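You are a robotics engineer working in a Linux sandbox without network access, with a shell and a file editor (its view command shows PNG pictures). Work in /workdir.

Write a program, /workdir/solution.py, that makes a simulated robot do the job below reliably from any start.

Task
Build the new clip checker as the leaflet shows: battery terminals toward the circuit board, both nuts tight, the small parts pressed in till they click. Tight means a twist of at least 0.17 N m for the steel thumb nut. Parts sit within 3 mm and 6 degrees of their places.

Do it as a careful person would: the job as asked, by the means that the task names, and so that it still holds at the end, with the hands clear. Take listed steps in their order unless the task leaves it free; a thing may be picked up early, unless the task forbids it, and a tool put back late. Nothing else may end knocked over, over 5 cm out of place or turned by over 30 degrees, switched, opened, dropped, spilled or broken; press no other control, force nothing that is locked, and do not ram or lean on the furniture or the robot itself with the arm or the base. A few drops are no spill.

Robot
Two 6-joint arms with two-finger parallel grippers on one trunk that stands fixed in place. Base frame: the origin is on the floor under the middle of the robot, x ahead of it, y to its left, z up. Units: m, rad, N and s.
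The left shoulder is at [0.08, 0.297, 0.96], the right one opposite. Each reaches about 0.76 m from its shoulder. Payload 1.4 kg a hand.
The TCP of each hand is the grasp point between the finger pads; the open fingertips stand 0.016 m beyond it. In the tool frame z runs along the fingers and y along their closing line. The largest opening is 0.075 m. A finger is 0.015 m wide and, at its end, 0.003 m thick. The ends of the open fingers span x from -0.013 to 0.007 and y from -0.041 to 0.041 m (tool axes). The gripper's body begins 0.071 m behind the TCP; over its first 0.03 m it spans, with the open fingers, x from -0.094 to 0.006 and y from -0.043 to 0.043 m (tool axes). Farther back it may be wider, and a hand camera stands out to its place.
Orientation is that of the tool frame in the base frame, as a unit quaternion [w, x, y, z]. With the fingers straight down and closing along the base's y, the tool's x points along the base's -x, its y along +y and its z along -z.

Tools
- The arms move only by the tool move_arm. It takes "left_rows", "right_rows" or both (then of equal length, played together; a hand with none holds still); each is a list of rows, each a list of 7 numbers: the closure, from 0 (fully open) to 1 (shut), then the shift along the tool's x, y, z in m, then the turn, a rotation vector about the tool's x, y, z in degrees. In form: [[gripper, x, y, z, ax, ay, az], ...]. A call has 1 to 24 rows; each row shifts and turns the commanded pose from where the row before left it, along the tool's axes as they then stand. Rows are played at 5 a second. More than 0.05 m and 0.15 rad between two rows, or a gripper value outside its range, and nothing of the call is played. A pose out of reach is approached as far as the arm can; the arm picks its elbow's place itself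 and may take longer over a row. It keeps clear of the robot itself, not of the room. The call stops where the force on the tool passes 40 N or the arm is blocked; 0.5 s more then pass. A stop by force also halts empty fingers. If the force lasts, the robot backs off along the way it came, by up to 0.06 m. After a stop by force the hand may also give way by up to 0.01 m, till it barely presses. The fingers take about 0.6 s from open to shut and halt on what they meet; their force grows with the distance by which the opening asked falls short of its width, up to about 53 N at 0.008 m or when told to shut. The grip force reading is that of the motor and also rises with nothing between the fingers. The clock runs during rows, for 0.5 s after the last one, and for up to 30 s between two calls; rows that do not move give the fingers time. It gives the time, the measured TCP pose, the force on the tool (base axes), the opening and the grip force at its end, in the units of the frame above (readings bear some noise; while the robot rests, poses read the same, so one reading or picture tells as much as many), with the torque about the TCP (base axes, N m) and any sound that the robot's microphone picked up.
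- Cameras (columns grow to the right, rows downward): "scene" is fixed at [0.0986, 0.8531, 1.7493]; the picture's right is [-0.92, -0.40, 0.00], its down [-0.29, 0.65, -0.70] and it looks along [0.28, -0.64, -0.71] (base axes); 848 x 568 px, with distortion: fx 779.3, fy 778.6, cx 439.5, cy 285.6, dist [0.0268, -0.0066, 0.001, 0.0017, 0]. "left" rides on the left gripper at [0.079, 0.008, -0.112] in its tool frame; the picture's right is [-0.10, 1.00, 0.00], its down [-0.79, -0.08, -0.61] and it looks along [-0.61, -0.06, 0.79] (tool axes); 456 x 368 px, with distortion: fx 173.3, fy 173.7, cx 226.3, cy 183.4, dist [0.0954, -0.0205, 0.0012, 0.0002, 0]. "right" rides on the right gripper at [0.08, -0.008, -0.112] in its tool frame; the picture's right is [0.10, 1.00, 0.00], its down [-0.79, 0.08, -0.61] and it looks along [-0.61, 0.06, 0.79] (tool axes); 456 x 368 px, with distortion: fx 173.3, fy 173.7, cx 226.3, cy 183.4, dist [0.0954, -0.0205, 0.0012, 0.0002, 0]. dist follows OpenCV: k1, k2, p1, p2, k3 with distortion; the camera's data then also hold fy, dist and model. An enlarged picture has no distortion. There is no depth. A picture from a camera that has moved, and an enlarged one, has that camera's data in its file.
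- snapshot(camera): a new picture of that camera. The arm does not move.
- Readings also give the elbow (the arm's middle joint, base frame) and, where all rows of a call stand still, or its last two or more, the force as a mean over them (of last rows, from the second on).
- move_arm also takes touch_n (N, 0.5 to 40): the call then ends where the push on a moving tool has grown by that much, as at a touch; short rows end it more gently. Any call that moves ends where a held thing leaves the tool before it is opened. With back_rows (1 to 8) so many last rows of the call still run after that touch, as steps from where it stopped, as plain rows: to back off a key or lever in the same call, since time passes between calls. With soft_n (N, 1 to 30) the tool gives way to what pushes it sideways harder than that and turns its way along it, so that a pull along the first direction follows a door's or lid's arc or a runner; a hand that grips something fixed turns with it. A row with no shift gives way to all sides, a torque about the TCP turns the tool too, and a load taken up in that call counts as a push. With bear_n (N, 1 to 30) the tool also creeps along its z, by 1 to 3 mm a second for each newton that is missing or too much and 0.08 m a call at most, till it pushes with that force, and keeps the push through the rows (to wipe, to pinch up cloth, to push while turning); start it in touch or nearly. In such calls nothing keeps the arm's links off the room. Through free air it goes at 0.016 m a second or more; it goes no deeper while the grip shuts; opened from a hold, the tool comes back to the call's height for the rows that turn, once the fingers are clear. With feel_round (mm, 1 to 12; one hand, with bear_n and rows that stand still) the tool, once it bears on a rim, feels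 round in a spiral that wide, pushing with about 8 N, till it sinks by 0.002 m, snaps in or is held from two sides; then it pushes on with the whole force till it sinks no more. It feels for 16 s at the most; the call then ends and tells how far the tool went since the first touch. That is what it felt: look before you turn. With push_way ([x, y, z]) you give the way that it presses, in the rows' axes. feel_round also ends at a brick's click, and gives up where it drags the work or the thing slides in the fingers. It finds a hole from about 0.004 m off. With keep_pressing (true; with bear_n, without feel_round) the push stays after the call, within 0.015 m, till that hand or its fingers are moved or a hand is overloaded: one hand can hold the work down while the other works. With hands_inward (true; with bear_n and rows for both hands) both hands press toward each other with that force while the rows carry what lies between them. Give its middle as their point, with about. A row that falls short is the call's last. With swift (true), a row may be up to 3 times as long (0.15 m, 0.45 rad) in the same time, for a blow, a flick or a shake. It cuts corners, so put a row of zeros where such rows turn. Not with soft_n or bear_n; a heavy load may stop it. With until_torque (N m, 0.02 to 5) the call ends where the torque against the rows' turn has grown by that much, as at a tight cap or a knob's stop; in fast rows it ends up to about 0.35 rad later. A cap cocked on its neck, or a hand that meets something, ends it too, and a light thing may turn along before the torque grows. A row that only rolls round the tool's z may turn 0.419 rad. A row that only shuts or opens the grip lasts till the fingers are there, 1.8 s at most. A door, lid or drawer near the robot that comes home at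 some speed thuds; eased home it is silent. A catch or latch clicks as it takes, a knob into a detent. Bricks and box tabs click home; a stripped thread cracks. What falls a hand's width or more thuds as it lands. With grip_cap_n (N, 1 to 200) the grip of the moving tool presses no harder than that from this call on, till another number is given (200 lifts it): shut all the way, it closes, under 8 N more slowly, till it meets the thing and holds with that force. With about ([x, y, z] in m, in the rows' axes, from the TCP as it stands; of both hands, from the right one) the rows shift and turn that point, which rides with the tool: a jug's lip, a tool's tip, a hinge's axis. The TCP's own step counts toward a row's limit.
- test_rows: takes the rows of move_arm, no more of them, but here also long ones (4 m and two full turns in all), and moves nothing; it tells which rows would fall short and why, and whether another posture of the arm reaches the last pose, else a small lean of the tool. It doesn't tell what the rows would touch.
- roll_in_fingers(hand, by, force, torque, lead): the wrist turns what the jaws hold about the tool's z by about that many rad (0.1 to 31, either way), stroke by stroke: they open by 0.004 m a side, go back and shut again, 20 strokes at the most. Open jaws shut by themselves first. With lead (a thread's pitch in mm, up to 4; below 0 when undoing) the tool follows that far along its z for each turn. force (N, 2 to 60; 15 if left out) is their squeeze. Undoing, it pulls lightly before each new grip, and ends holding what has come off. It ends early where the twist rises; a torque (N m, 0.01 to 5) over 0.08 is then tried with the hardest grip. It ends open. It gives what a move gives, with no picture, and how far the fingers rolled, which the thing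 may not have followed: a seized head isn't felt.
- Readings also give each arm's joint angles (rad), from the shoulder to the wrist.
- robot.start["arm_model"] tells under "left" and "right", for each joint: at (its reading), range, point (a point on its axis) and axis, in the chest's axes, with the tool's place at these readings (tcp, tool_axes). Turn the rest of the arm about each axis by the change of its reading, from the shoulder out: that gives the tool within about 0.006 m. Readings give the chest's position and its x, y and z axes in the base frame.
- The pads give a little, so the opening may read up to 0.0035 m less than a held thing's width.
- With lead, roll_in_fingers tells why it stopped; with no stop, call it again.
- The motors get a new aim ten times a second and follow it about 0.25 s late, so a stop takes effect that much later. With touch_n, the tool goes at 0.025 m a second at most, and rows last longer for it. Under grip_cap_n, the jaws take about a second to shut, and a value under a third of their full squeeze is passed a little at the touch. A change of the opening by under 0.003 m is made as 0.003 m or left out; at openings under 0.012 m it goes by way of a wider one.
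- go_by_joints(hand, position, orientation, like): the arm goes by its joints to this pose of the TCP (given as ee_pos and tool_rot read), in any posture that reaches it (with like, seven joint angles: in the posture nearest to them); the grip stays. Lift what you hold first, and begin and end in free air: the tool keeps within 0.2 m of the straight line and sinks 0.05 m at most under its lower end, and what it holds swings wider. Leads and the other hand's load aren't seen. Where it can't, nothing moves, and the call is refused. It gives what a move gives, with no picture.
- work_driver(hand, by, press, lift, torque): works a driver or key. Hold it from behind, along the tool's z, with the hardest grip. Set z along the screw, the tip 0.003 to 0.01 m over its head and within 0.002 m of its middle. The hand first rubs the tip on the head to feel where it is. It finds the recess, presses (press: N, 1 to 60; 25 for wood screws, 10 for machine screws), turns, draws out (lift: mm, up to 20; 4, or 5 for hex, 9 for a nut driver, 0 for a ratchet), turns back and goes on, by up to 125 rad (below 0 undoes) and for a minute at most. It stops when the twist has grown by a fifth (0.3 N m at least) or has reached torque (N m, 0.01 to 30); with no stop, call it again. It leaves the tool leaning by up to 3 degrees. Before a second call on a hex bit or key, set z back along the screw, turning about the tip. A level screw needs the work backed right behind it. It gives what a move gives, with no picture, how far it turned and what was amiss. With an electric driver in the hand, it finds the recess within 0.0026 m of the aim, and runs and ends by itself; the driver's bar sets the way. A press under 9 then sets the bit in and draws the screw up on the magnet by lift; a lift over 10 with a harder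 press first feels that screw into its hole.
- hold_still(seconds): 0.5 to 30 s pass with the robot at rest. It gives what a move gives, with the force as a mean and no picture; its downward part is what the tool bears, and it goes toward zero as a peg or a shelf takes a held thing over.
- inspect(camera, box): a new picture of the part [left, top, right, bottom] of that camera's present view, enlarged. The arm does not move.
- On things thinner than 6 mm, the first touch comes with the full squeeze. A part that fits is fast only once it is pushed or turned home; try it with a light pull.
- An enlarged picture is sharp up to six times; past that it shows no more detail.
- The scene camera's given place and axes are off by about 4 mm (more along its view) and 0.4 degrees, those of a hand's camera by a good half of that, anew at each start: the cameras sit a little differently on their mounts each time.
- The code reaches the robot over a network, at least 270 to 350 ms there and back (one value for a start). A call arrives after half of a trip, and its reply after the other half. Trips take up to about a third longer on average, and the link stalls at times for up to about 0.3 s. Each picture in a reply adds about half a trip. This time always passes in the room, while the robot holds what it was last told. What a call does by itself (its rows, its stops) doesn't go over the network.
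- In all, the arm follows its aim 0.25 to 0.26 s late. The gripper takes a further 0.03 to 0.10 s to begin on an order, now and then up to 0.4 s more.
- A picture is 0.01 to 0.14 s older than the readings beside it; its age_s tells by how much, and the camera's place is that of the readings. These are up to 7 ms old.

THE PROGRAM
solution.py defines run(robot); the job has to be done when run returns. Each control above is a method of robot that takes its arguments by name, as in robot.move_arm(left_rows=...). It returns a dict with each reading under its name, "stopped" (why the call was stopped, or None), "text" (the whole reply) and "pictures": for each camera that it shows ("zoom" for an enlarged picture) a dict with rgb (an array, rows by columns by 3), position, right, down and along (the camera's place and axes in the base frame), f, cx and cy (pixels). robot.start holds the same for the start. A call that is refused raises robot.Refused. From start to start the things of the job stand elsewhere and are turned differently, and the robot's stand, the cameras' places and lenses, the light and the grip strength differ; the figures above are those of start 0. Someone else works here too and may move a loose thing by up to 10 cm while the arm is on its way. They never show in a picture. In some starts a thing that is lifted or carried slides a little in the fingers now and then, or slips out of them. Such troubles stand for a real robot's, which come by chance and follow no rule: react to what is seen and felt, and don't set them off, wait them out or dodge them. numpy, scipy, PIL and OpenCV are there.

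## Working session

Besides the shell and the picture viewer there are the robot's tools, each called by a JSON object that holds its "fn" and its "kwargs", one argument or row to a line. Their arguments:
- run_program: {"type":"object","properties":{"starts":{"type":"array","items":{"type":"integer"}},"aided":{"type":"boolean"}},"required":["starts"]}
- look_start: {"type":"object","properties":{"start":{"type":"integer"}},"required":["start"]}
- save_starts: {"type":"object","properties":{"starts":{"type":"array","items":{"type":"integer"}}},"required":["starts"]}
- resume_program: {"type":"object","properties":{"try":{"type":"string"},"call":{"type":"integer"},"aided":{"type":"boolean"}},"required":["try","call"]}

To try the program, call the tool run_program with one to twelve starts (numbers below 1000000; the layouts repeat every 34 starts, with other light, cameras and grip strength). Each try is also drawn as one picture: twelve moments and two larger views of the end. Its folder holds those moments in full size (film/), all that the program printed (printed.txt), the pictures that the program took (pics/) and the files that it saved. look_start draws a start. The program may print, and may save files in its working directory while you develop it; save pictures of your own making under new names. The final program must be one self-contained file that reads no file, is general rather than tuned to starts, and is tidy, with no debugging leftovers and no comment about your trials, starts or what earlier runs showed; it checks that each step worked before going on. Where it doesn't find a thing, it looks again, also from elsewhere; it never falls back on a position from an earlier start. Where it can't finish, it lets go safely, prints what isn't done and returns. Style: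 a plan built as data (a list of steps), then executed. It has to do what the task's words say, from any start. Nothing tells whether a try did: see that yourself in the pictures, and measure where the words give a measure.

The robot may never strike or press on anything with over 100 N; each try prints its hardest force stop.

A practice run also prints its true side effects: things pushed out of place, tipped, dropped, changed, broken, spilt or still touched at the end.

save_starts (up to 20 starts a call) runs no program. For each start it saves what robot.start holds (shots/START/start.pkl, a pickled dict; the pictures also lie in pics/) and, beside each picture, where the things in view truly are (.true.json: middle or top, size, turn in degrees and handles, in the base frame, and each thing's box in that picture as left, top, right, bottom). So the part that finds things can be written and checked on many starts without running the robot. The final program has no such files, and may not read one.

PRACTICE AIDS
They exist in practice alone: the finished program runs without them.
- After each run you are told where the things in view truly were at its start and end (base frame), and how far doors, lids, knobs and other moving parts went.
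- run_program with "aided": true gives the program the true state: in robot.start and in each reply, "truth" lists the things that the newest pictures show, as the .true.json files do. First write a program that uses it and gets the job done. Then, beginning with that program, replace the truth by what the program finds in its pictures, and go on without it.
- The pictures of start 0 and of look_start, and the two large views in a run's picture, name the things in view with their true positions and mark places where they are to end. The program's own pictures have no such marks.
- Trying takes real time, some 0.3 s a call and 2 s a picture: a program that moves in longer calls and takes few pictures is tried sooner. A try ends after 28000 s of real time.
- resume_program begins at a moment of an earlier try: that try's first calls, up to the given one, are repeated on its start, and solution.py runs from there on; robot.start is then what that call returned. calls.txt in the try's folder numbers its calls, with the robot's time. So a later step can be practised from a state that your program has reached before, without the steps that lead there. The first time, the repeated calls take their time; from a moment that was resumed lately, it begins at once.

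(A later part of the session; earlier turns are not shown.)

```bash
cd /workdir/dev; cat src/e_*.py src/f_*.py
```

```text
# ---------------------------------------------------------------- The parts and the bench

HALF_TURN = [np.eye(3), rot(2, np.pi)]
SPINS = list(rot(2, np.arange(24) * 15 * DEG))
UPRIGHT, ON_END, ON_SIDE, UPSIDE_DOWN = np.eye(3), rot(1, np.pi / 2), rot(0, np.pi / 2), rot(1, np.pi)
ANY_FACE, ROUND_FACES = [UPRIGHT, ON_END, ON_SIDE, UPSIDE_DOWN], [UPRIGHT, ON_END, UPSIDE_DOWN]


@dataclass(eq=False)
class Kind:
    """A sort of part: its shape and tint, the turns that leave it as it was, and the faces it can rest on.

    The tint tells how much redder and bluer than white it is, and lightest how light it may be beside white.
    The fingers take it by a box of the size grip about grip_at (mm), and stay above floor (mm) if it has one.
    plainness tells how well one picture shows its distance and tilt, from 0 to 1.
    A deceptive part looks the same upside down, but fits only the right way up.
    """
    shape: Shape
    tint: tuple
    symmetry: list
    rests: list
    grip: tuple
    grip_at: tuple = (0, 0, 0)
    floor: float = None
    squeeze: float = 45
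    lightest: float = np.inf
    plainness: float = 1.0
    deceptive: bool = False

    @property
    def round(self):
        return len(self.symmetry) >= len(SPINS)

    def colour_miss(self, picture, points):
        """How far the colour at some points of a picture is from this kind's, which glare may pale."""
        colour = picture.colour(points)
        level = np.log((colour + 10) / (picture.white + 10))
        miss = norm(level[::2] - level[1] - np.linspace(0.45, 1.05, 13)[:, None] * self.tint, axis=1).min()
        return miss + max(colour.mean() / picture.white.mean() - self.lightest, 0)

    def has_colour(self, pictures, T):
        return any(self.colour_miss(picture, move(T, 0.7 * self.shape.points)) < 0.14 for picture in pictures)

    @cached_property
    def look_alikes(self):
        """The turns about the part's middle that change how it lies, but hardly its outline."""
        size, middle = self.shape.high - self.shape.low, shift(*(self.shape.high + self.shape.low) / 2)
        turns = Rotation.create_group('O').as_matrix().round()
        turns = sorted((R for R in turns if abs(abs(R) @ size - size).max() < 3.5 * MM), key=lambda R: -np.trace(R))
        return middle @ pose(self.distinct(turns)) @ inv(middle)

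    def distinct(self, turns):
        """Those of the turns that the part's symmetry does not make the same as an earlier one."""
        found = {}
        for R in turns:
            alike = (R @ np.array(self.symmetry))[:, :, 2 * self.round:].round(3)
            found.setdefault(min(tuple(S.ravel()) for S in alike), R)
        return np.array(list(found.values()))

    def resembles(self, other):
        return self.tint == other.tint and abs(self.shape.radius - other.shape.radius) < 5 * MM

    def nearest(self, T, wanted):
        """Of the poses that look like T, the one that is turned least from wanted."""
        alike = T @ pose(self.symmetry)
        T = alike[np.argmax(np.sum(alike[:, :3, :3] * wanted[:3, :3], (1, 2)))]
        return nudge(pose(wanted[:3, :3], T[:3, 3]), np.r_[0, 0, 0, swing(wanted[:3, 2], T[:3, 2])]) if self.round else T

    @lru_cache(None)
    def orientations(self, step, tilts=()):
        """All distinct ways to lie on a face or tilted from it by one of the tilts, step degrees apart."""
        leans = [np.eye(3)] + [rot(axis, sign * tilt * DEG) for tilt in tilts
                               for axis, sign in ([(1, 1), (1, -1)] if self.round else grid([0, 1], [1, -1]))]
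        return self.distinct(rot(2, yaw * DEG) @ lean @ rest
                             for lean, rest, yaw in itertools.product(leans, self.rests, np.arange(0, 360, step)))

    def levelled(self, T, within):
        """The pose turned to lie flat on a face, if it is within so many degrees of that."""
        ups = np.array([rest[2] @ alike for rest in self.rests for alike in self.symmetry])
        up = ups[np.argmax(ups @ T[2, :3])]
        if self.round and abs(up[2]) < 0.5:
            up = unit(T[2, :3] * (1, 1, 0))
        turn = swing(T[:3, :3] @ up, UP)
        return nudge(T, np.r_[0, 0, 0, turn]) if norm(turn) < within * DEG else None

    def resting(self, R, place, level):
        """Poses with these orientations over a place, with their lowest point on a level."""
        return pose(R, np.r_[place[:2], level] - UP * (R[..., 2, :] @ self.shape.points.T).min(-1)[..., None])


def both_ways(symmetry):
    return symmetry + [R @ rot(0, np.pi) for R in symmetry]


GREY = (0.03, 0.0)
KINDS = {
    'panel': Kind(PANEL, GREY, [UPRIGHT], [UPRIGHT], (37.8, 35.7, 11), (-25, 18, 9), floor=5),
    'circuit board': Kind(BOARD, (-0.5, -0.42), [UPRIGHT], [UPRIGHT], (14.8, 21.8, 16.6), (-13.6, 0, 10.3),
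                          floor=7.4, squeeze=30),
    'battery': Kind(BATTERY, GREY, both_ways([UPRIGHT]), [UPRIGHT, ON_SIDE], (46, 26, 17), (-1.5, 0, 0), squeeze=30),
    'ballast': Kind(BALLAST, GREY, both_ways(HALF_TURN), [UPRIGHT, ON_SIDE], (50, 30, 16)),
    'nest': Kind(NEST, (-0.29, 0.23), HALF_TURN, ANY_FACE, (30, 28, 22.6)),
    'nut': Kind(NUT, GREY, SPINS, ROUND_FACES, (24.4, 24.4, 9), (0, 0, 2), squeeze=30),
    'rocker': Kind(ROCKER, GREY, HALF_TURN, ANY_FACE, (22, 15, 15), (0, 0, -1.5), lightest=0.6, plainness=0.4),
    'relay': Kind(RELAY, (0.62, -0.88), HALF_TURN, ANY_FACE, (15, 19, 18), plainness=0.25),
    'key top': Kind(KEY, (-0.46, 0.56), SPINS, ROUND_FACES, (18, 18, 15), plainness=0.6, deceptive=True),
    'buzzer': Kind(BUZZER, GREY, SPINS, ROUND_FACES, (16, 16, 15), (0, 0, 0.5), lightest=0.62, plainness=0.25),
    **{colour + ' lens': Kind(LENS, tint, SPINS, ROUND_FACES, (14, 14, 13), (0, 0, -1.6), plainness=0.1)
       for colour, tint in (('red', (1.2, -0.13)), ('green', (-0.96, -0.63)), ('orange', (0.37, -1.2)))},
}


@dataclass(eq=False)
class Part:
    """A loose part: its pose if that is known, where it last was and its top pointed, and the grips that failed."""
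    name: str
    pose: np.ndarray = None
    last: np.ndarray = None
    top: tuple = (0, 0, 1)
    failed: list = field(default_factory=list)

    def lose(self):
        if self.pose is not None:
            self.pose, self.last, self.top = None, self.pose[:3, 3], self.pose[:3, 2]

    def see(self, T):
        """Takes on a pose from pictures. They do not tell a deceptive part's ends apart, so these stay as they were."""
        top = self.top if self.pose is None else self.pose[:3, 2]
        self.pose = T @ pose(UPSIDE_DOWN) if self.kind.deceptive and T[:3, 2] @ top < 0 else T

    @property
    def kind(self):
        return KINDS[self.name]


def slabs(sizes):
    """Boxes that stand on the table, each from its length, width, top, x and y."""
    return Shape(*[boxed(length, width, [(0, -10), (0, top), (None, top)], x, y) for length, width, top, x, y in sizes])


# Heights of the table and of the mat that carries the case; what stands round the case, in its frame.
TABLE, MAT = 0.740, 0.7497
MAT_SIZE, MAT_MIDDLE = np.array([510, 310]), np.array([0, -45])
WORK_AREA, WIDER_AREA = np.array([[[-310, -250], [305, 188]], [[-390, -258], [385, 215]]]) * MM
CORNER_BLOCKS = slabs([(36, 13, 13, 75 * i, 66.5 * j) for i, j in grid([-1, 1], [-1, 1])]
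                      + [(13, 36, 13, 86.5 * i, 55 * j) for i, j in grid([-1, 1], [-1, 1])])
MAT_SLAB = slabs([(*MAT_SIZE, 0, *MAT_MIDDLE)])
SURROUNDINGS = slabs([(220, 220, 30, -388, -48), (170, 190, 90, -390, -48), (220, 210, 32, 386, -55)]
                     + [(620, 300, 25 * k, 40, 325 + 10 * k) for k in range(1, 14)])
SHELF_FRONT, SHELF_TOP, TALLEST_PART = 0.166, 0.862, 0.021


class Relief:
    """The height of everything on the bench, a cell to a millimetre.

    Its layers are exact, grown a little (near), grown more (wide), and high enough for a part anywhere (safe).
    """
    CORNER, CELLS = np.array([-0.2, -0.8]), np.array([1300, 1600])

    def __init__(self, things, surroundings=(), clearing=None):
        """clearing is a point round which the surroundings are known to leave the table bare."""
        self.exact = np.full(self.CELLS, TABLE, np.float32)
        self.draw(surroundings)
        if clearing is not None:
            cv2.circle(self.exact, self.cells(clearing)[::-1].tolist(), 32, TABLE, -1)
        self.draw(things)
        self.exact[:int((SHELF_FRONT - self.CORNER[0]) / MM)] = SHELF_TOP
        for shoulder in self.cells(np.array([(0.06, 0.3), (0.06, -0.3)])):
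            cv2.circle(self.exact, shoulder[::-1].tolist(), 65, 1.0, -1)
        self.near, self.wide = (cv2.dilate(self.exact, cv2.getStructuringElement(cv2.MORPH_ELLIPSE, (n, n)))
                                for n in (5, 13))
        self.safe = np.maximum(self.wide, MAT + TALLEST_PART)

    def draw(self, things):
        tops = [quad for shape, T in things for quad in move(T, shape.quads)[shape.normals @ T[2, :3] > 0.05]]
        for quad in sorted(tops, key=lambda quad: quad[:, 2].max()):
            cv2.fillConvexPoly(self.exact, self.cells(quad)[:, ::-1].astype(np.int32), float(quad[:, 2].max()))

    def cells(self, points):
        return np.clip(((points[..., :2] - self.CORNER) / MM + 0.5).astype(int), 0, self.CELLS - 1)

    def height(self, layer, points):
        cells = self.cells(points)
        return layer[cells[..., 0], cells[..., 1]]

    def gap(self, layer, T, points):
        """How far points, carried by each pose, stay above a layer."""
        points = move(T, points)
        return (points[..., 2] - self.height(layer, points)).min(-1)

    def room(self, arm, tools, opening, layer):
        """The gap under the fingers' ends, by the given layer, and under the rest of the hand, for each pose."""
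        ends, rest = hand_points(round(opening / MM))
        wrists = links(arm.side, inverse(arm.side, tools))[0]
        return self.gap(layer, tools, ends), np.minimum(self.gap(self.wide, tools, rest),
                                                        self.gap(self.wide, wrists, WRIST_MOTORS))


class Bench:
    """What is known of the things on the table: the loose parts, and the case with all that is built into it."""

    def __init__(self, parts):
        self.parts, self.case = parts, None
        self.assembly, self.seats = CASE, {'case': np.eye(4)}

    def build_in(self, part, seat):
        """Notes that a part now sits at this pose in the case's frame."""
        self.parts.remove(part)
        self.seats[part.name] = seat
        self.assembly = self.assembly.joined(part.kind.shape, seat)

    def things(self, without=None):
        loose = [(part.kind.shape, part.pose) for part in self.parts if part.pose is not None and part is not without]
        return [(self.assembly, self.case)] + loose

    def relief(self, without=None, clearing=None):
        if without is not None and without.pose is not None:
            clearing = without.pose[:3, 3]
        return Relief(self.things(without) + [(CORNER_BLOCKS, self.case), (MAT_SLAB, self.case)],
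                      [(SURROUNDINGS, self.case)], clearing)

    def over_case(self, point, border=0.0):
        return bool((abs(move(inv(self.case), point)[:2]) < CASE.high[:2] + border).all())

    def within(self, area, points):
        places = move(inv(self.case), points)[..., :2]
        return ((places > area[0]) & (places < area[1])).all(-1)

    def mat_depth(self, point):
        """How far a point lies inside the mat's rim; below zero outside it."""
        return (MAT_SIZE * MM / 2 - abs(move(inv(self.case), point)[..., :2] - MAT_MIDDLE * MM)).min(-1)

# ---------------------------------------------------------------- Moving about and taking pictures

def leaning(heading, pitch, sideways=0.0):
    """The tool's axes with its back toward heading and its fingers leaning that way by pitch (degrees)."""
    return rot(2, heading * DEG) @ rot(1, -pitch * DEG) @ rot(0, sideways * DEG) @ DOWN


VIEW_GRID = grid(np.arange(0, 360, 15), np.arange(-40, 46, 12), [-24, -12, 0, 12, 24])
VIEW_AXES = leaning(*VIEW_GRID.T)


class Mover:
    """Moves one arm at a time over the bench, while the other one waits at the side."""

    def __init__(self, robot, bench):
        self.robot, self.bench = robot, bench
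        self.arms = [Arm(robot, name) for name in ('left', 'right')]
        self.active = None

    @staticmethod
    def waiting_joints(arm):
        return inverse(arm.side, pose(leaning(50 * arm.side, 0), (0.22, 0.55 * arm.side, 1.0)))

    def activate(self, arm):
        """Makes this arm, or none, the only one over the bench."""
        if self.active not in (None, arm):
            self.travel(self.active, self.waiting_joints(self.active))
        self.active = arm

    def travel(self, arm, goal, load=None, margin=12 * MM):
        """Goes to the joint angles goal, over whatever is in the way. load is a part and its pose in the tool."""
        self.activate(arm)
        relief = self.bench.relief(load and load[0])
        if not arm.in_step:
            arm.sweep(np.r_[[arm.joints], arm.lifted(arm.pose[None], 0.03)])
            arm.jump(arm.joints)

        def room(tools):
            gaps = [*relief.room(arm, tools, max(arm.opening, 0), relief.safe)]
            return np.min(gaps + ([relief.gap(relief.safe, tools @ load[1], load[0].kind.shape.bulk)] if load else []), 0)

        along = np.linspace(0, 1, int(abs(goal - arm.joints) @ (0.5, 0.4, 0.4, 0.25, 0.2, 0.12) / (7 * MM)) + 3)
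        line = arm.joints + along[:, None] * (goal - arm.joints)
        tools = arm.true_pose(line)
        lack, way = margin - room(tools), line
        for extra in np.arange(0, 0.1, 0.015) if lack.max() > 0 else ():
            first = max(lack[0], 0) + np.arange(0, 0.25, 0.005)
            last = np.maximum(((lack[1:] - first[:, None] * (1 - along[1:])) / along[1:]).max(1), 0)
            k = np.argmin(first + last)
            way = arm.lifted(tools, first[k] + (last[k] - first[k]) * along + extra)
            if room(arm.true_pose(way)).min() > 0.6 * margin:
                break
        else:
            if lack.max() > 0:
                raise Trouble(f'no free way for the {arm.name} arm')
        for stretch in (np.array([line[0], way[0]]), way, np.array([way[-1], goal])):
            if np.ptp(stretch, axis=0).max() > 0.003:
                arm.sweep(stretch)
        if arm.astray:
            arm.in_step = False
            arm.jump(goal)

    def viewpoints(self, arm, relief, point, distance, toward, aims):
        """Joint angles that show a point from a direction near toward, and their costs; the best come first."""
        rays = np.c_[-np.sin(np.array(aims) * DEG), np.zeros(len(aims)), np.cos(np.array(aims) * DEG)]
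        axes = np.repeat(VIEW_AXES, len(aims), 0)
        back = -np.einsum('nij,nj->ni', axes, np.tile(rays, (len(VIEW_AXES), 1)))
        tools = pose(axes, point + distance * back - axes @ arm.eye[:3, 3])
        q = arm.rough_joints(tools)
        cost = (np.arccos(np.clip(back @ toward, -1, 1)) / (12 * DEG)) ** 2 + 0.5 * abs(q - arm.joints).sum(1)
        cost += 2 * (1 + axes[:, 2, 2]) + 4 * np.maximum(0.8 - q[:, 2], 0)
        order = np.nonzero(arm.leeway(tools) > 0.06)[0]
        order = order[np.argsort(cost[order])][:400]
        order = order[np.min(relief.room(arm, tools[order], WIDEST, relief.safe), 0) > 13 * MM]
        sight = point + np.arange(0.015, distance, 0.004)[:, None] * back[order, None]
        for layer, fine in ((relief.wide, 10), (relief.exact, 30)):
            cost[order] += fine * (sight[..., 2] < relief.height(layer, sight)).any(1)
        order = order[np.argsort(cost[order])]
        return arm.joints_for(tools[order]), cost[order]

    def view(self, point, radius, distance, toward=UP, part=None):
        """Takes a picture of a point, or of the part there, from the best place that an arm can reach."""
        relief, options = self.bench.relief(part, point), []
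        for arm, farther in itertools.product(self.arms, (0, 0.04, 0.1)):
            q, cost = self.viewpoints(arm, relief, point, distance + farther, toward, (6, 13, 20))
            if len(q):
                options.append((cost[0] + 50 * farther + (arm is not self.active) - 8 * point[1] * arm.side, arm, q[0]))
        if not options:
            raise Trouble('no arm can look there')
        _, arm, q = min(options, key=lambda option: option[0])
        self.travel(arm, q)
        arm.open_to(WIDEST)
        return self.picture(arm, point, radius, self.bench.things(part))

    @staticmethod
    def picture(arm, point, radius, screens):
        """A picture that knows what the fingers and the screens, each a shape and its pose, hide in it."""
        picture = arm.picture(point, radius)
        near = [(shape, T) for shape, T in screens if norm(T[:3, 3] - point) < 0.06 + shape.radius + radius]
        picture.hide_behind(near + [(fingers(arm.opening), arm.pose)])
        return picture
```

```bash
cd /workdir/dev; cat src/g_*.py
```

```text
# ---------------------------------------------------------------- Finding the case and the parts

# So many millimetres of its edges make a plain view of the case.
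PLAIN_VIEW = 550


class Finder(Mover):
    """Finds out where the case and the parts truly are."""

    def find_case(self, arm):
        """Looks over the table from above till the case shows."""
        for place in [(0.46, 0.05), (0.46, -0.08), (0.46, 0.2), (0.58, 0.05), (0.35, 0.05)]:
            heading = np.arctan2(place[1] - 0.3 * arm.side, place[0]) / DEG
            axes = leaning(heading, 22)
            eye = np.r_[place, MAT] + 0.38 * (leaning(heading, 32) @ -UP)
            arm.jump(np.clip(arm.joints_for(pose(axes, eye - axes @ arm.eye[:3, 3])), LOW + 0.05, HIGH - 0.05))
            self.active = arm
            picture = arm.picture(np.r_[place, MAT], 0.17)
            guesses = [pose(rot(2, yaw * DEG), (place[0] + x, place[1] + y, MAT))
                       for x, y, yaw in grid([-0.08, 0, 0.08], [-0.08, 0, 0.08], np.arange(0, 360, 6))]
            spread = deviation(15, 5)
            fit = locate(CASE, guesses, [picture], 0.05, spread, 12)
            fit = polish(CASE, fit, [picture], spread, deviation(2, 2), 10)
            trace_fit('case', CASE, fit, [picture])  # dev
            if fit.share > 0.36 and fit.length > 900:
                heading = fit.pose[:3, 0]
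                return pose(rot(2, np.arctan2(heading[1], heading[0])), np.r_[fit.pose[:2, 3], MAT])
        raise Trouble('the case is nowhere to be seen')

    def calibration_postures(self, arm, count):
        """Postures that show the case and differ as much as they can, in the order of a short tour."""
        relief, middle = self.bench.relief(), self.bench.case[:3, 3] + 0.02 * UP
        towards = [unit(np.r_[x, y, 2.2]) for x, y in grid([-1, 0, 1], [-1, 0, 1])]
        q = np.concatenate([self.viewpoints(arm, relief, middle, distance, toward, (10, 17))[0]
                            for distance in (0.23, 0.3) for toward in towards])
        tools = arm.true_pose(q)
        q = q[(np.min(relief.room(arm, tools, WIDEST, relief.wide), 0) > 0.04) & (tools[:, 2, 3] > MAT + 0.085)
              & ((tools @ arm.eye)[:, 2, 3] > MAT + 0.18)]
        chosen = [arm.joints]
        for _ in range(count):
            chosen.append(q[np.argmax(norm((q[:, None] - chosen) * (2, 1, 1, 1, 2, 0.7), axis=2).min(1))])
        tour = [chosen.pop(0)]
        while chosen:
            tour.append(chosen.pop(np.argmin(abs(np.array(chosen) - tour[-1]).max(1))))
        return tour[1:]

    def calibrate(self, arm, anchored):
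        """Learns how an arm's readings are off, from pictures of the case in many postures."""
        bench, shots, sightings = self.bench, [], []
        for q in self.calibration_postures(arm, 11):
            self.travel(arm, q)
            if not shots:
                arm.find_fingers()
            picture = arm.picture(bench.case[:3, 3] + 0.02 * UP, 0.13 if len(sightings) < 2 else 0.105)
            picture.hide_behind([(fingers(arm.opening), arm.pose)])
            shots.append((picture, arm.joints, arm.ordered - arm.joints, arm.opening))
            turns = [-4, -2, 0, 2, 4] if len(sightings) < 2 else [-1.5, 0, 1.5]
            guesses = [nudge(bench.case, np.r_[0, 0, 0, turn * DEG]) for turn in grid(turns, turns, turns)]
            spread = deviation(15, 5)
            fit = locate(CASE, guesses, [picture], 0.05, spread, 4)
            fit = polish(CASE, fit, [picture], spread, deviation(1, 1.5), 8)
            if fit.share > 0.35:
                sightings.append((*shots[-1][1:3], picture.view @ fit.pose))
                bench.case = arm.calibrate(sightings, bench.case, anchored)
        for _ in range(2):
            sightings, tones = [], []
            for picture, q, lag, opening in shots:
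                tool = arm.true_pose(q, lag)
                picture.stand(tool @ arm.eye)
                picture.hide_behind([(fingers(opening), tool)])
                fit = refine(CASE, bench.case, [picture], deviation(5, 2), reaches=(5, 3, 3))
                fit = polish(CASE, fit, [picture], deviation(5, 2), deviation(0.7, 0.5), 2)
                if fit.share > 0.35:
                    sightings.append((q, lag, picture.view @ fit.pose))
                    tones.append(picture.colour(move(fit.pose, 0.8 * CASE.points), 70))
            if len(sightings) < 7:
                raise Trouble(f'the {arm.name} camera does not show the case well')
            bench.case = arm.calibrate(sightings, bench.case, anchored)
        arm.white = np.median(tones, 0)
        trace('calibrated', arm.name, len(sightings), 'rms', arm.residual.std(0) * 1e3, 'faults', arm.faults * 1e3, 'case', bench.case[:3, 3] * 1e3, 'worst', abs(arm.residual[:, :3]).max(1) * 1e3)  # dev

    def share_out_offsets(self):
        """Weighs where each arm and the scene camera put the case, so that the arms know their true reach."""
        bench, shot = self.bench, self.robot.start['pictures']['scene']
        lens = np.array([[shot['f'], 0, shot['cx']], [0, shot['f'], shot['cy']], [0, 0, 1]])
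        rgb = cv2.resize(cv2.undistort(shot['rgb'], lens, np.array(shot['dist'])), None, fx=2, fy=2,
                         interpolation=cv2.INTER_CUBIC)
        pictures = [Picture(rgb, 2 * shot['f'], 2 * lens[:2, 2] + 0.5, camera_pose(shot), np.full(3, 128.0))]
        spread = deviation((20, 20, 0.01), (0.5, 0.5, 1))
        fit = polish(CASE, locate(CASE, [bench.case], pictures, 0.06, spread, 1), pictures, spread,
                     deviation((2, 2, 0), 0.3), 6)
        weight = 2.5 * (fit.share > 0.3)
        error = (weight * (fit.pose - bench.case)[:2, 3] - sum(arm.faults[18:20] for arm in self.arms)) / (2 + weight)
        bench.case = shift(*error) @ bench.case
        for arm in self.arms:
            arm.faults[18:20] += error
        trace('shared out', fit.share, error * 1e3, 'case', bench.case[:3, 3] * 1e3)  # dev

    def get_bearings(self):
        for arm in self.arms:
            arm.jump(self.waiting_joints(arm))
            arm.open_to(WIDEST)
        self.bench.case = self.find_case(self.arms[0])
        for arm in self.arms:
            self.calibrate(arm, anchored=arm is not self.arms[0])
        self.share_out_offsets()

    @staticmethod
    def fit_case(picture, shape, case):
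        """The fit of the case to a picture, or None. The less of it shows, the nearer it has to be to the given pose."""
        spread = deviation((4, 4, 2), 0.6)
        fit = refine(shape, case, [picture], spread)
        if fit.length > PLAIN_VIEW:
            guesses = shift(z=np.arange(-8, 9, 4) * MM) @ case
            fit = best_of([fit, locate(shape, guesses, [picture], 14 * MM, spread, 3, prior=case)])
        fit = polish(shape, fit, [picture], spread, deviation(0.8, 0.25), 4, case)
        trace_fit('case', shape, fit, [picture], 'moved', offset(case, fit.pose) / deviation(1, 1))  # dev
        return fit if fit.share > 0.3 and fit.strain < min((fit.length - 250) / 20, 25) else None

    def align(self, picture, part):
        """Corrects the camera of a picture just taken by where it shows the case. Tells whether it could.

        A part that covers the case is taken as a piece of it.
        """
        bench, hand, tool = self.bench, fingers(self.active.opening), self.active.pose
        shape, screens = bench.assembly, bench.things()[1:]
        if part.pose is not None and part.kind.shape is PANEL:
            shape, screens = shape.joined(PANEL, inv(bench.case) @ part.pose), bench.things(part)[1:]
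        picture.hide_behind(screens + [(hand, tool)])
        fit = self.fit_case(picture, shape, bench.case)
        correction = np.eye(4) if fit is None else bench.case @ inv(fit.pose)
        picture.stand(correction @ picture.camera)
        picture.hide_behind(bench.things(part) + [(hand, correction @ tool)])
        return fit is not None

    def survey_places(self, between=False):
        """Places whose pictures cover the work area, in the order of a tour; or places between those."""
        (u0, v0), (u1, v1) = 0.9 * WORK_AREA if between else WORK_AREA
        us, vs = np.linspace(u0, u1, 11)[1 - between::2], np.linspace(v0, v1, 9)[1 - between::2]
        places = [(u, v, 0.005) for k, u in enumerate(us) for v in vs[::(-1) ** k]]
        return move(self.bench.case, np.array(places[::-1]))

    def guesses(self, kind, spot, step, tilts):
        """Poses in which a part may lie at a spot: flat, or also tilted on the case and at the mat's rim."""
        if self.bench.over_case(spot):
            return np.concatenate([pose(kind.orientations(step, tilts), spot + z * MM * UP) for z in (-4, 3)])
        depth = self.bench.mat_depth(spot) / (kind.shape.radius + 4 * MM)
        level = TABLE + (MAT - TABLE) * np.clip(0.6 + depth, 0, 1)
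        return kind.resting(kind.orientations(step, tilts if abs(depth) < 1 else ()), spot, level)

    def open_spots(self, tiles, known, area):
        """Spots of an area that none of the known things explains; those in a tile's middle come first."""
        relief = Relief(known)
        spots = [(norm(tile.project(spot) / tile.size - 0.5), spot) for tile in tiles for spot in tile.spots
                 if tile.shows(spot, 3 * MM) and relief.height(relief.wide, spot) < MAT]
        spots = np.array([spot for _, spot in sorted(spots, key=lambda pair: pair[0])]).reshape(-1, 3)
        return spots[self.bench.within(area, spots)]

    def matches(self, name, spots, tiles, least=0.33):
        """Rough fits of a kind of part near those of the spots that have its colour."""
        kind, done = KINDS[name], []
        radius = kind.shape.radius
        around = np.c_[grid([-1, 0, 1], [-1, 0, 1]), np.zeros(9)]
        for spot in spots:
            if any(norm(spot - other) < np.clip(0.6 * radius, 8 * MM, 25 * MM) for other in done):
                continue
            pictures = sorted((tile for tile in tiles if tile.shows(spot, 3 * MM)),
                              key=lambda tile: abs(tile.project(spot) / tile.size - 0.5).max())[:2]
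            if min(kind.colour_miss(pictures[0], spot + (5 * aside + 2 * around) * MM) for aside in around) > 0.16:
                continue
            done.append(spot)
            guesses = self.guesses(kind, spot, 5 if radius > 0.06 else 10 if radius > 0.025 else 15, (30,) * kind.round)
            spread, reach = deviation((5, 5, 3), 10 if radius < 0.06 else 4), 0.25 * radius + min(0.8 * radius, 25 * MM)
            fit = locate(kind.shape, guesses, pictures, reach, spread, 3, slack=2 * MM)
            if fit.share > least and kind.has_colour(pictures, fit.pose):
                yield name, fit

    def leads(self, parts, tiles, duds, area):
        """The likeliest place for each of the parts, as names and poses; large parts are looked for first."""
        known, leads = self.bench.things() + [(CORNER_BLOCKS, self.bench.case)], []
        for least, most in ((0.06, 1), (0.04, 0.06), (0.02, 0.04), (0, 0.02)):
            names = [part.name for part in parts if least < part.kind.shape.radius <= most]
            spots = self.open_spots(tiles, known, area) if names else []
            found = [match for name in dict.fromkeys(names) for match in self.matches(name, spots, tiles)]
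            for name, fit in sorted(found, key=lambda match: -match[1].worth * match[1].share):
                others = [(shape, T) for shape, T in known if shape is not CORNER_BLOCKS]
                others += [(shape, T) for shape, T in duds if shape is KINDS[name].shape]
                if name in names and all(norm((fit.pose - T)[:2, 3]) > shape.high[:2].min() + 5 * MM for shape, T in others):
                    names.remove(name)
                    leads.append((name, fit.pose))
                    known.append((KINDS[name].shape, fit.pose))
                    trace('lead', name, f'{fit.share:.2f}', fit.pose[:3, 3] * 1e3)  # dev
        return leads

    def close_view(self, kind, T, pictures, border=16 * MM, part=None):
        """Adds a close picture of a part, from above or from another side than the earlier ones."""
        point, radius, toward = T[:3, 3], kind.shape.radius, UP
        if pictures:
            heading = np.arctan2(point[1] - 0.3 * self.active.side, point[0])
            sides = rot(2, heading + np.array([-2.2, 2.2, -1.2, 1.2, np.pi])) @ unit(np.array([0.7, 0, 1]))
            taken = unit(np.array([picture.camera[:3, 3] for picture in pictures]) - point)
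            toward = sides[np.argmin((sides @ taken.T).max(1))]
        pictures.append(self.view(point, radius + border, 0.17 + 0.4 * radius, toward, part))

    def close_fits(self, kind, spot, pictures):
        """Fits of the different ways in which a part may lie in close pictures, best first."""
        shape = kind.shape
        tilts = (18, 36, 54) if kind.round else (18, 36) if shape.radius < 0.03 else (18,) * (shape.radius < 0.04)
        options = dict(spread=deviation((5, 5, 3), 10 if shape.radius < 0.06 else 4), slack=1.5 * MM)
        fit = locate(shape, self.guesses(kind, spot, 4 if shape.radius > 0.04 else 10, tilts), pictures, 12 * MM,
                     keep=12, **options)
        fits = []
        for flip in kind.look_alikes[:1 if shape.radius > 0.04 else None]:
            start = refine(shape, fit.pose @ flip, pictures, slips=fit.slips, **options)
            fits.append(polish(shape, start, pictures, jolt=deviation(0.5, 0.05 / shape.radius), tries=5, **options))
        if shape is BATTERY:
            return [max(fits, key=lambda fit: sum(picture.colour(move(fit.pose, GOLD_BAND), 90) @ (1, 0, -1)
                                                  for picture in pictures))]
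        return sorted(fits, key=lambda fit: -fit.worth)

    def set_down(self, kind, fit, pictures):
        """The pose of a fit, made to rest on the mat or table, and to lie flat there if it nearly does."""
        depth = self.bench.mat_depth(fit.pose[:3, 3])
        astride = abs(depth) < kind.shape.radius + 3 * MM
        T = kind.levelled(fit.pose, (3 if astride else 8) * min(1, 0.03 / kind.shape.radius))
        if T is None:
            return kind.resting(fit.pose[:3, :3], fit.pose[:3, 3], TABLE if astride or depth < 0 else MAT)
        T = refine(kind.shape, T, pictures, deviation(3, (0.01, 0.01, 4)), slack=1.5 * MM, slips=fit.slips).pose
        return kind.resting(T[:3, :3], T[:3, 3], MAT if depth > -4 * MM else TABLE)

    def examine(self, parts, name, T):
        """Looks closely at a lead. Gives the one of the parts that lies there, with its pose set, or None."""
        pictures = []
        for _ in range(2):
            self.close_view(KINDS[name], T, pictures)
        rivals = {part.name: part for part in parts if part.kind.resembles(KINDS[name])}
        fits = {part: self.close_fits(part.kind, T[:3, 3], pictures) for part in rivals.values()}
        part = max(fits, key=lambda part: fits[part][0].share * fits[part][0].worth)
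        ways = fits[part]
        while len(pictures) < 4 and (0.33 < ways[0].share < 0.47 or ways[1:] and ways[1].worth > 0.88 * ways[0].worth):
            self.close_view(part.kind, ways[0].pose, pictures)
            ways = self.close_fits(part.kind, ways[0].pose[:3, 3], pictures)
        trace_fit(part.name, part.kind.shape, ways[0], pictures, 'lead', name, 'ways', np.array([w.worth for w in ways[:4]]), 'rivals', {p.name: round(float(f[0].share), 2) for p, f in fits.items() if p is not part})  # dev
        if ways[0].share > (0.38 if self.bench.within(WORK_AREA, ways[0].pose[:3, 3]) else 0.48):
            part.see(self.set_down(part.kind, ways[0], pictures))
            return part

    def search(self, parts, tours, area):
        """Looks over the places of one tour after the other, till all of these parts are found."""
        missing, duds, tiles = list(parts), [], []
        for part in parts:
            part.lose()
        for places in filter(len, tours):
            for place in places if missing else ():
                with suppress(Trouble):
                    tiles.append(self.view(place, 0.083, 0.26))
            for _ in range(2):
                leads = self.leads(missing, tiles, duds, area) if missing else []
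                for name, T in sorted(leads, key=lambda lead: -lead[1][1, 3] * self.active.side):
                    duds.append((KINDS[name].shape, T))
                    if any(part.kind.resembles(KINDS[name]) for part in missing):
                        with suppress(Trouble):
                            found = self.examine(missing, name, T)
                            missing = [part for part in missing if part is not found]
                            for part in missing:
                                if found is None and part.name == name and part.last is None:
                                    part.last = T[:3, 3]
        trace('missing', [part.name for part in missing])  # dev

    def search_missing(self):
        """Looks for the missing parts where they were last seen, round there, and then everywhere."""
        missing, places = [part for part in self.bench.parts if part.pose is None], self.survey_places()
        lasts = np.array([np.r_[part.last[:2], MAT] for part in missing if part.last is not None]).reshape(-1, 3)
        ring = (lasts[:, None] + 0.06 * np.array([(1, 1, 0), (1, -1, 0), (-1, -1, 0), (-1, 1, 0)])).reshape(-1, 3)
        near = (norm(places[:, None] - lasts, axis=2) < 0.16).any(1)
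        tours = [lasts, ring, places[near], places[~near], self.survey_places(between=True)]
        self.search(missing, tours, WIDER_AREA)

    def survey(self):
        self.search(self.bench.parts, [self.survey_places()], WORK_AREA)
        self.search_missing()

    def aligned_views(self, part, T):
        """Pictures of a part at a pose in the case, from different sides, and aligned on the case where that shows."""
        arm, border, taken, aligned = self.active, 32 * MM, [], []
        part.see(T)
        while len(aligned) < 2 and len(taken) < 4:
            if not taken and norm((arm.pose - T)[:3, 3]) < 0.08:
                taken.append(arm.picture(T[:3, 3], part.kind.shape.radius + border))
            else:
                self.close_view(part.kind, T, taken, border, part)
            aligned += taken[-1:] * self.align(taken[-1], part)
        return aligned or taken[-2:]

    def stray_fit(self, part, pictures):
        """The fit of a part that may lie in any way near its pose in the case, or None if it does not show."""
        kind, bare = part.kind, [picture.without(self.bench.assembly, self.bench.case) for picture in pictures]
        fit = self.close_fits(kind, part.pose[:3, 3], bare)[0]
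        trace_fit('stray ' + part.name, kind.shape, fit, pictures, 'colour', kind.has_colour(pictures, fit.pose))  # dev
        striking = kind.tint != GREY or kind.lightest < 1
        if fit.share > (0.25 if striking else 0.34) and kind.has_colour(pictures, fit.pose):
            return fit

    def measure(self, part, expected):
        """Finds how a part lies that was put into the case."""
        shape, pictures = part.kind.shape, self.aligned_views(part, expected)
        options = dict(spread=deviation(2, 3), slack=0.2 * MM, prior=expected)
        fit = polish(shape, refine(shape, expected, pictures, **options), pictures, tries=8,
                     jolt=deviation(1, 0.04 / shape.radius), **options)
        trace_fit('measure ' + part.name, shape, fit, pictures, 'off', offset(inv(self.bench.case) @ expected, inv(self.bench.case) @ part.kind.nearest(fit.pose, expected)) / deviation(1, 1))  # dev
        if fit.share < 0.44:
            stray = self.stray_fit(part, pictures)
            fit = (stray if stray and stray.share > fit.share else fit) if fit.share > 0.35 else stray
        if fit is None:
            part.lose()
            raise Trouble(f'the {part.name} does not show where it was put')
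        part.see(fit.pose)

    def search_case(self, part):
        """Looks for a part that has fallen into the case or onto it."""
        bench, relief, tiles = self.bench, self.bench.relief(), []
        for place in move(bench.case, np.array([(-40, -28, 25), (40, -28, 25), (40, 28, 25), (-40, 28, 25)]) * MM):
            with suppress(Trouble):
                tile = self.view(place, 0.07, 0.22)
                self.align(tile, part)
                tiles.append(tile.without(bench.assembly, bench.case))
        spots = move(bench.case, grid(np.arange(-72, 73, 12), np.arange(-54, 55, 12), [0]) * MM)
        spots[:, 2] = relief.height(relief.near, spots) + 8 * MM
        spots = [spot for spot in spots if any(tile.shows(spot, 3 * MM) for tile in tiles)]
        leads = [fit for _, fit in self.matches(part.name, spots, tiles, 0.23)]
        for _ in range(3):
            if not leads:
                break
            lead = best_of(leads)
            leads = [other for other in leads if norm((other.pose - lead.pose)[:2, 3]) > 10 * MM]
            with suppress(Trouble):
                fit = self.stray_fit(part, self.aligned_views(part, lead.pose))
                if fit is not None:
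                    part.see(fit.pose)
                    return
            part.pose = None

    def find_again(self, part):
        """Looks for a lost part on the table and in the case, and at last for all parts anew."""
        searches = [self.search_missing, lambda: self.search_case(part)]
        if part.last is not None and self.bench.over_case(part.last, 15 * MM):
            searches.reverse()
        for search in searches + [self.survey]:
            if part.pose is None:
                search()
        if part.pose is None:
            raise Hopeless(f'the {part.name} is nowhere to be seen')
```

```bash
cd /workdir/dev; cat src/b_*.py; cat x_build.py devtools.py build.py t62.py
```

```text
# ---------------------------------------------------------------- Shapes (all sizes in mm)

def turned(profile, x=0, y=0, z=0, sides=24):
    """Rings of a round body from (radius, height) pairs, listed from below outward and up."""
    a = np.arange(sides) * 2 * np.pi / sides
    return MM * np.array([np.c_[x + r * np.cos(a), y + r * np.sin(a), z + h + 0 * a] for r, h in profile])


def boxed(length, width, profile, x=0, y=0, z=0):
    """Rings of a box from (inset, height) pairs; an inset of None closes the face."""
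    corners = np.array([[1, 1], [-1, 1], [-1, -1], [1, -1]])
    halves = [(0, 0) if inset is None else (length / 2 - inset, width / 2 - inset) for inset, _ in profile]
    return MM * np.array([np.c_[corners * half + (x, y), [z + h] * 4] for half, (_, h) in zip(halves, profile)])


def round_socket(outer, inner, floor, top, x, y):
    return turned([(outer, floor), (outer, top), (inner + 0.9, top), (inner, top - 1), (inner, floor)], x, y)


def box_socket(length, width, wall, floor, top, x, y, chamfer=0.9):
    profile = [(0, floor), (0, top), (wall - chamfer, top), (wall, top - 1.1 * chamfer), (wall, floor)]
    return boxed(length, width, profile, x, y)


def block(length, width, height, foot, top=0.0, x=0):
    """A box about its middle, with chamfers at its foot and its top."""
    profile = [(None, 0), (foot, 0), (0, foot), (0, height - top)] + [(top, height)] * (top > 0) + [(None, height)]
    return boxed(length, width, profile, x, z=-height / 2)


class Shape:
    """A body made of lofted rings, as faces that hide things and edges that can be seen."""

    def __init__(self, *lofts):
        self.lofts, quads, normals, edges = lofts, [], [], []
        for rings in lofts:
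            after = np.roll(rings, -1, 1)
            quad = np.stack([rings[:-1], after[:-1], after[1:], rings[1:]], 2)
            n = unit(np.cross(quad[:, :, 2] - quad[:, :, 0], quad[:, :, 3] - quad[:, :, 1]))
            border = np.zeros(rings.shape[:2] + (1,))
            border[[0, -1]] = 1
            edges.append(np.concatenate([rings, after, np.r_[n[:1], n], np.r_[n, n[-1:]], border], 2))
            edges.append(np.concatenate([rings[:-1], rings[1:], n, np.roll(n, 1, 1), 0 * border[1:]], 2))
            quads.append(quad.reshape(-1, 4, 3))
            normals.append(n.reshape(-1, 3))
        self.quads, self.normals = np.concatenate(quads), np.concatenate(normals)
        e = np.concatenate([edge.reshape(-1, 13) for edge in edges])
        bend = np.where(e[:, 12] > 0, 0, np.sum(e[:, 6:9] * e[:, 9:12], 1))
        keep = (norm(e[:, 3:6] - e[:, :3], axis=1) > 1e-5) & (bend < 0.9999)
        self.ends, self.sides = e[keep, :6].reshape(-1, 2, 3), e[keep, 6:12].reshape(-1, 2, 3)
        self.sharp = bend[keep] < 0.8
        self.points = np.unique(self.quads.reshape(-1, 3).round(6), axis=0)
        self.low, self.high = self.points.min(0), self.points.max(0)
        self.radius = float(norm(self.points, axis=1).max())

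    def joined(self, other, T):
        """This body and another one, which stands at T in its frame, as one."""
        return Shape(*self.lofts, *[move(T, rings) for rings in other.lofts])

    @cached_property
    def bulk(self):
        """Points that stand for the whole body in tests for room."""
        x, y = (np.linspace(a, b, int((b - a) / (9 * MM)) + 2) for a, b in zip(self.low[:2], self.high[:2]))
        return grid(x, y, [self.low[2], self.high[2]])

    def front_faces(self, T):
        """The faces that look toward a camera at the origin, in its axes."""
        quads, normals = move(T, self.quads), self.normals @ T[:3, :3].T
        keep = (np.sum(normals * quads[:, 0], 1) < 0) & (quads[:, :, 2].min(1) > 4 * MM)
        return quads[keep], normals[keep]


STUD = [(6, 4), (6, 38), (3, 38), (3, 53), (2, 54), (0, 54)]
PEG = [(5.5, 4), (5.5, 10), (3, 10), (3, 16), (1.6, 19), (0, 19)]
STANDOFF = [(5.5, 4), (5.5, 10), (0, 10)]
CASE = Shape(boxed(160, 120, [(0, 0), (0, 38), (3, 38), (3, 4), (None, 4)]),
             box_socket(55.5, 35.8, 2.05, 4, 7, -35, 26, 1.35), box_socket(54, 31.7, 2.05, 4, 7, -35, -26, 1.35),
             turned(PEG, 15, 36), turned(PEG, 43, -36), turned(STANDOFF, 51, 36), turned(STANDOFF, 11, -36),
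             turned(STUD, -70, 12), turned(STUD, 70, 12))
BOARD = Shape(boxed(56, 88, [(None, 0), (0, 0), (0, 2), (None, 2)]),
              turned([(3.4, 2), (3.4, 0)], -16, 36), turned([(3.4, 2), (3.4, 0)], 12, -36),
              boxed(14.8, 21.8, [(0, 2), (0, 18.6), (None, 18.6)], -13.6, 0),
              box_socket(19.8, 23.8, 1.95, 2, 7, 14, 21), round_socket(11.5, 8.45, 2, 7, 14, -14.1))
PANEL = Shape(boxed(160, 120, [(None, 0), (0, 0), (0, 3.5), (None, 3.5)]),
              *[turned([(3.55, 3.5), (3.55, 0)], x, 12) for x in (-70, 70)],
              box_socket(37.8, 35.7, 3.45, 3.5, 14.6, -25, 18), box_socket(28.75, 21.65, 2.9, 3.5, 8.6, -35, -37),
              *[round_socket(10.4, 7.45, 3.5, 8.6, 22, y) for y in (40, 12, -16)],
              round_socket(12.45, 9.45, 3.5, 8.6, 19, -43))
BATTERY = Shape(block(46, 26, 17, 0.85, 0.85, x=-1.5),
                *[turned([(3.1, 21.5), (3.1, 24.5), (0, 24.5)], y, sides=16)[..., [2, 0, 1]] for y in (-6.3, 6.3)])
GOLD_BAND = grid([10, 21.5], [-13, 13], [-7.5, 7.5]) * MM
BALLAST = Shape(block(50, 30, 16, 0.8, 0.8))
RELAY = Shape(block(15, 19, 18, 1))
NEST = Shape(np.r_[block(30, 28, 22.6, 0.8)[:-1], boxed(11.7, 9, [(0, 11.3), (0, -1.2), (None, -1.2)])])
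ROCKER_TOP = [boxed(9, 10.8, [(0, 6), (0, 6.9), (None, 6.9)], x) for x in (-4.5, 4.5)]
for half in ROCKER_TOP:
    half[1:, :, 2] += abs(half[1:, :, 0]) * 0.21
ROCKER = Shape(block(22, 15, 15, 1) - 1.5 * MM * UP, *ROCKER_TOP)
BUZZER = Shape(turned([(0, 0), (7.1, 0), (8, 1), (8, 16), (1.6, 16), (1.6, 16.2), (0, 16.2)], z=-8))
KEY = Shape(turned([(0, 0), (8, 0), (9, 1), (9, 16), (8, 17), (0, 17)], z=-8.5))
LENS = Shape(turned([(0, 0), (6.1, 0), (7, 0.9), (7, 13.8), (5.8, 16.3), (3.6, 17.4), (0, 18)], z=-9))
NUT = Shape(turned([(3.25, 0.8), (4.1, 0), (7, 0), (7, 4), (11.4, 4), (12.2, 5), (12.2, 13), (11.4, 14), (3.25, 14),
                    (3.25, 0.8)], z=-7))

# A finger's cross-sections in the tool frame: z, back x, front x, inner y and outer y from the pad.
FINGER = np.array([[-62, -94, 8, 3.3, 27.5], [-48, -64, 7.7, 2.6, 21.8], [-33, -46.5, 7.4, 1.9, 15.7],
                   [-11, -28.2, 7, 0.75, 7.4], [16, -5.5, 6.5, 0.15, 3]])
FINGERTIP, WIDEST = 16 * MM, 75 * MM


def fingers(opening):
    lofts = []
    for side in (-1, 1):
        rings = [boxed(front - back, outer - inner, [(0, z)], (front + back) / 2,
                       side * (opening / MM + inner + outer) / 2)[0] for z, back, front, inner, outer in FINGER]
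        lofts.append(np.array(rings + [np.tile(rings[-1].mean(0), (4, 1))]))
    return Shape(*lofts)


@lru_cache(None)
def hand_points(opening):
    """Points on the fingers' ends, and on the rest of the hand with its camera, for an opening in whole mm."""
    def section(z, count):
        back, front, inner, outer = (np.interp(z, FINGER[:, 0], column) for column in FINGER.T[1:])
        y = opening / 2 + np.array([inner, outer])
        return grid(np.linspace(back, front, count), np.r_[y, -y], [z])

    ends = [section(z, 5 + (16 - z) // 4) for z in (16, 13, 10, 6, 2, -3, -8, -14)]
    rest = [section(z, 9) for z in (-22, -30, -38, -46, -54, -62)]
    rest.append(grid(np.linspace(-94, 6, 10), np.linspace(-1, 1, 9) * max(43, opening / 2 + 28), [-66, -90]))
    rest.append(grid([68, 84, 100], [-22, -8, 8, 22], [-98, -130]))
    rest.append(grid([-90, -74, -44, -14, 14, 40], [-28, 0, 28], [-112]))
    return np.concatenate(ends) * MM, np.concatenate(rest) * MM
def run(robot):
    import traceback
    robot=Counted(robot)
    F=Builder(robot,Bench([Part(s.part) for s in PLAN])); cache=f'/workdir/cache/{start_no()}.pkl'
    try:
        first=0
        if RESUME: first=resume(F,RESUME)
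        elif os.path.exists(cache) and CACHE: load_state(F,cache); F.active=F.arms[0]
        else:
            F.get_bearings(); F.survey(); save_state(F,cache)
        for k,step in enumerate(PLAN):
            if k<first or k not in STEPS: continue
            trace('STEP',k,step.part,'cpu',time.process_time(),'real',time.time()-STATE['t0']); checkpoint(F,k)
            F.carry_out(step); checkpoint(F,k+1)
        trace('DONE cpu',time.process_time(),'real',time.time()-STATE['t0'])
    except Exception: trace(traceback.format_exc()); print('failed')
    F.withdraw()
RESUME=None; STEPS=range(14); CACHE=False
"""hooks for lines tagged # dev"""
import os,pickle,time,numpy as np,cv2
np.set_printoptions(precision=2,suppress=True,linewidth=250)
STATE=dict(clock=0,calls=0,pics=0,fits=0,t0=time.time(),last=None)
def trace(*a):
    with open('log.txt','a') as f: print(f"[{STATE['clock']:.0f}s c{STATE['calls']}]",*[round(float(x),4) if isinstance(x,(float,np.floating)) else x for x in a],file=f)
def trace_call(arm,reply):
    STATE['clock']=reply['clock']; STATE['last']=reply
    extra=[l for l in reply['text'].split('\n') if not l.startswith(('clock','left','right','chest'))]
    if extra or reply['stopped']: trace('  TEXT',extra,reply['stopped'])
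def trace_picture(arm,p):
    STATE['pics']+=1; p.number=STATE['pics']; p.arm=arm.name
    os.makedirs('seen',exist_ok=True)
    pickle.dump(dict(rgb=p.rgb,f=p.f,centre=p.centre,camera=p.camera,tool=arm.pose,opening=arm.opening,arm=arm.name,white=arm.white,joints=arm.joints,ordered=arm.ordered),open(f'seen/{p.number}.pkl','wb'))
def overlay(p,items,s=1.5,pad=45):
    im=cv2.resize((255*(p.rgb/255.)**0.7).astype(np.uint8),None,fx=s,fy=s,interpolation=cv2.INTER_CUBIC); allpx=[]
    for k,(sh,T) in enumerate(items):
        px=p.outline(sh,T,4.0)[1]; allpx.append(px)
        for x,y in ((px+0.5)*s-0.5).round().astype(int): im[y:y+2,x:x+2]=[(255,0,255),(255,255,0),(0,255,0)][k%3]
    px=np.concatenate(allpx)*s
    if pad and len(px):
        lo=np.maximum(px.min(0)-pad*s,0).astype(int); hi=(px.max(0)+pad*s).astype(int); im=im[lo[1]:hi[1],lo[0]:hi[0]]
    return im
def trace_fit(tag,shape,fit,pictures,*more):
    STATE['fits']+=1; os.makedirs('fits',exist_ok=True); T=fit.pose
    trace(f"fit{STATE['fits']}",tag,'pics',[p.number for p in pictures],f'share {fit.share:.2f} len {fit.length:.0f} at',(T[:3,3]*1e3).round(1),f'tilt {np.degrees(np.arccos(np.clip(T[2,2],-1,1))):.1f}',*more)
    for k,p in enumerate(pictures): cv2.imwrite(f"fits/{STATE['fits']}_{k}.jpg",overlay(p,[(shape,T)])[...,::-1],[1,93])
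MATCHES=[]
def trace_match(name,fit,miss,pictures): pass
def start_no(): return int(os.getcwd().split('start')[-1].split('_')[0])
class Counted:
    def __init__(s,r):
        s.r=r; s.start=r.start; s.Refused=r.Refused; fn=f'/workdir/cache/pics{start_no()}.pkl'
        if {'left','right'}<=set(r.start.get('pictures',{})): pickle.dump(r.start['pictures'],open(fn,'wb'))
        else: s.start=dict(r.start,pictures=pickle.load(open(fn,'rb')) if os.path.exists(fn) else pickle.load(open(f'/workdir/shots/{start_no()}/start.pkl','rb'))['pictures'])
    def __getattr__(s,n):
        f=getattr(s.r,n)
        def g(**k): STATE['calls']+=1; return f(**k)
        return g
def save_state(F,fn):
    pickle.dump(dict(case=F.bench.case,white={a.name:a.white for a in F.arms},arms={a.name:(a.faults,a.eye) for a in F.arms},parts=[(p.name,p.pose) for p in F.bench.parts],lofts=F.bench.assembly.lofts,seats=F.bench.seats,
        live={a.name:(a.ordered,a.in_step,a.closure,a.squeeze) for a in F.arms},active=F.active and F.active.name,calls=STATE['calls'],step=STATE.get('step')),open(fn,'wb'))
def load_state(F,fn,live=False):
    S=pickle.load(open(fn,'rb')); b=F.bench; b.case=S['case']; P=type(b.parts[0])
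    b.parts=[P(n,T) for n,T in S['parts']]
    if 'lofts' in S: b.assembly=type(b.assembly)(*S['lofts']); b.seats=S['seats']
    for a in F.arms:
        a.faults,a.eye=S['arms'][a.name]; a.white=S['white'][a.name]
        if live:
            a.ordered,a.in_step,a.closure,a.squeeze=S['live'][a.name]
            if S['active']==a.name: F.active=a
        else: a.jump(F.waiting_joints(a)); a.open_to(0.075)
    return S
def checkpoint(F,k): STATE['step']=k; os.makedirs('state',exist_ok=True); save_state(F,f'state/{k}.pkl')
def resume(F,where):
    run,k=where; S=load_state(F,f'/workdir/runs/{run}/state/{k}.pkl',True); STATE['calls']=S['calls']; return k
import sys,glob,re
"""build.py [final | tail.py]"""
arg=sys.argv[1] if len(sys.argv)>1 else ''
src='\n\n'.join(open(f).read().strip('\n')+'\n' for f in sorted(glob.glob('/workdir/dev/src/*.py')))
if arg=='final': src=''.join(l for l in src.splitlines(True) if not l.rstrip().endswith('# dev'))
else:
    src=src.replace("\nMM = 1e-3","\nimport sys; sys.path.insert(0, '/workdir/dev')\nfrom devtools import *\nMM = 1e-3",1)
    open('/workdir/dev/sol.py','w').write(src)
    if arg and arg!='lib': src+='\n\n'+open(arg).read()
compile(src,'solution.py','exec')
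if arg!='lib': open('/workdir/solution.py','w').write(src)
print(len(src.splitlines()),'lines')
"""best possible clearance for gripping a part behind the case"""
from sv import *
from scipy.spatial import cKDTree
def load(fn):
    S=pickle.load(open(fn,'rb')); b=Bench([Part(n,T) for n,T in S['parts']]); b.case=S['case']
    if 'lofts' in S: b.assembly=Shape(*S['lofts']); b.seats=S['seats']
    st=pickle.load(open('/workdir/shots/0/start.pkl','rb')); R=type('R',(),dict(start=st)); arms=[Arm(R,n) for n in('left','right')]
    for a in arms: a.faults,a.eye=S['arms'][a.name]
    return b,arms
def built(b,upto):
    F=Builder.__new__(Builder); F.bench=b
    for s in PLAN[:upto]:
        if s.part in [p.name for p in b.parts]: b.build_in(F.choose(s),F.place_of(s))
if __name__=='__main__':
  for fn,name,upto in (('/workdir/runs/033_start12/state/11.pkl','red lens',0),('/workdir/dry/5.pkl','orange lens',13)):
    b,arms=load(fn); built(b,upto); part=[p for p in b.parts if p.name==name][0]; T=part.pose
    print(name,'in case frame',move(inv(b.case),T[:3,3])*1e3,'axis',T[:3,2],'at',T[:3,3])
    rel=b.relief(part); c=rel.cells(T[:3,3]); ij=grid(np.arange(c[0]-170,c[0]+100),np.arange(c[1]-130,c[1]+130)); h=rel.exact[tuple(ij.T)]
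    P=np.c_[rel.CORNER+ij*MM,h][h>MAT+1e-3]; P=np.concatenate([np.c_[P[:,:2],np.maximum(P[:,2]-d,MAT)] for d in np.arange(0,0.05,0.002)]); tree=cKDTree(np.unique(P,axis=0))
    T=T@pose(rot(2,np.arctan2(T[2,1],T[2,0]))); seats,widths,flaws=grips(part.kind); alike=pose(part.kind.symmetry)
    for sw in (0,-15,15,-30,30,-45,45):
        poses=nudge(T,np.r_[0,0,0,0,0,sw*DEG])@alike; tools=(poses[:,None]@seats).reshape(-1,4,4); w=np.tile(widths,len(alike)); fl=np.tile(flaws,len(alike))
        ok=(tools[:,2,2]<-0.55)&(abs(tools[:,2,1])<0.55)
        for arm in arms:
            for lee in (0.05,0.0):
                k=np.nonzero(ok)[0]; k=k[arm.leeway(tools[k])>lee]
                if not len(k): continue
                res=[]
                for ww in np.unique(w[k]):
                    kk=k[w[k]==ww]; pts=np.concatenate(hand_points(round(ww/MM)+6)); X=move(tools[kk],pts); keep=X[...,2].min(1)>MAT-0.001; kk=kk[keep]; X=X[keep]
                    if len(kk): d=tree.query(X.reshape(-1,3),distance_upper_bound=0.012)[0].reshape(len(kk),-1).min(1); j=np.argmax(np.minimum(d,0.012)-fl[kk]*1e-4); res.append((round(d[j]*1e3,1),ww,round(fl[kk[j]],1),'lean',round(np.arccos(-tools[kk[j],2,2])/DEG),'hover lee',arm.leeway(shift(z=HOVER)@tools[kk[j]]).round(2),arm.rough_joints(tools[kk[j]]).round(2)))
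                print(sw,arm.name,lee,[r for r in res ])
```

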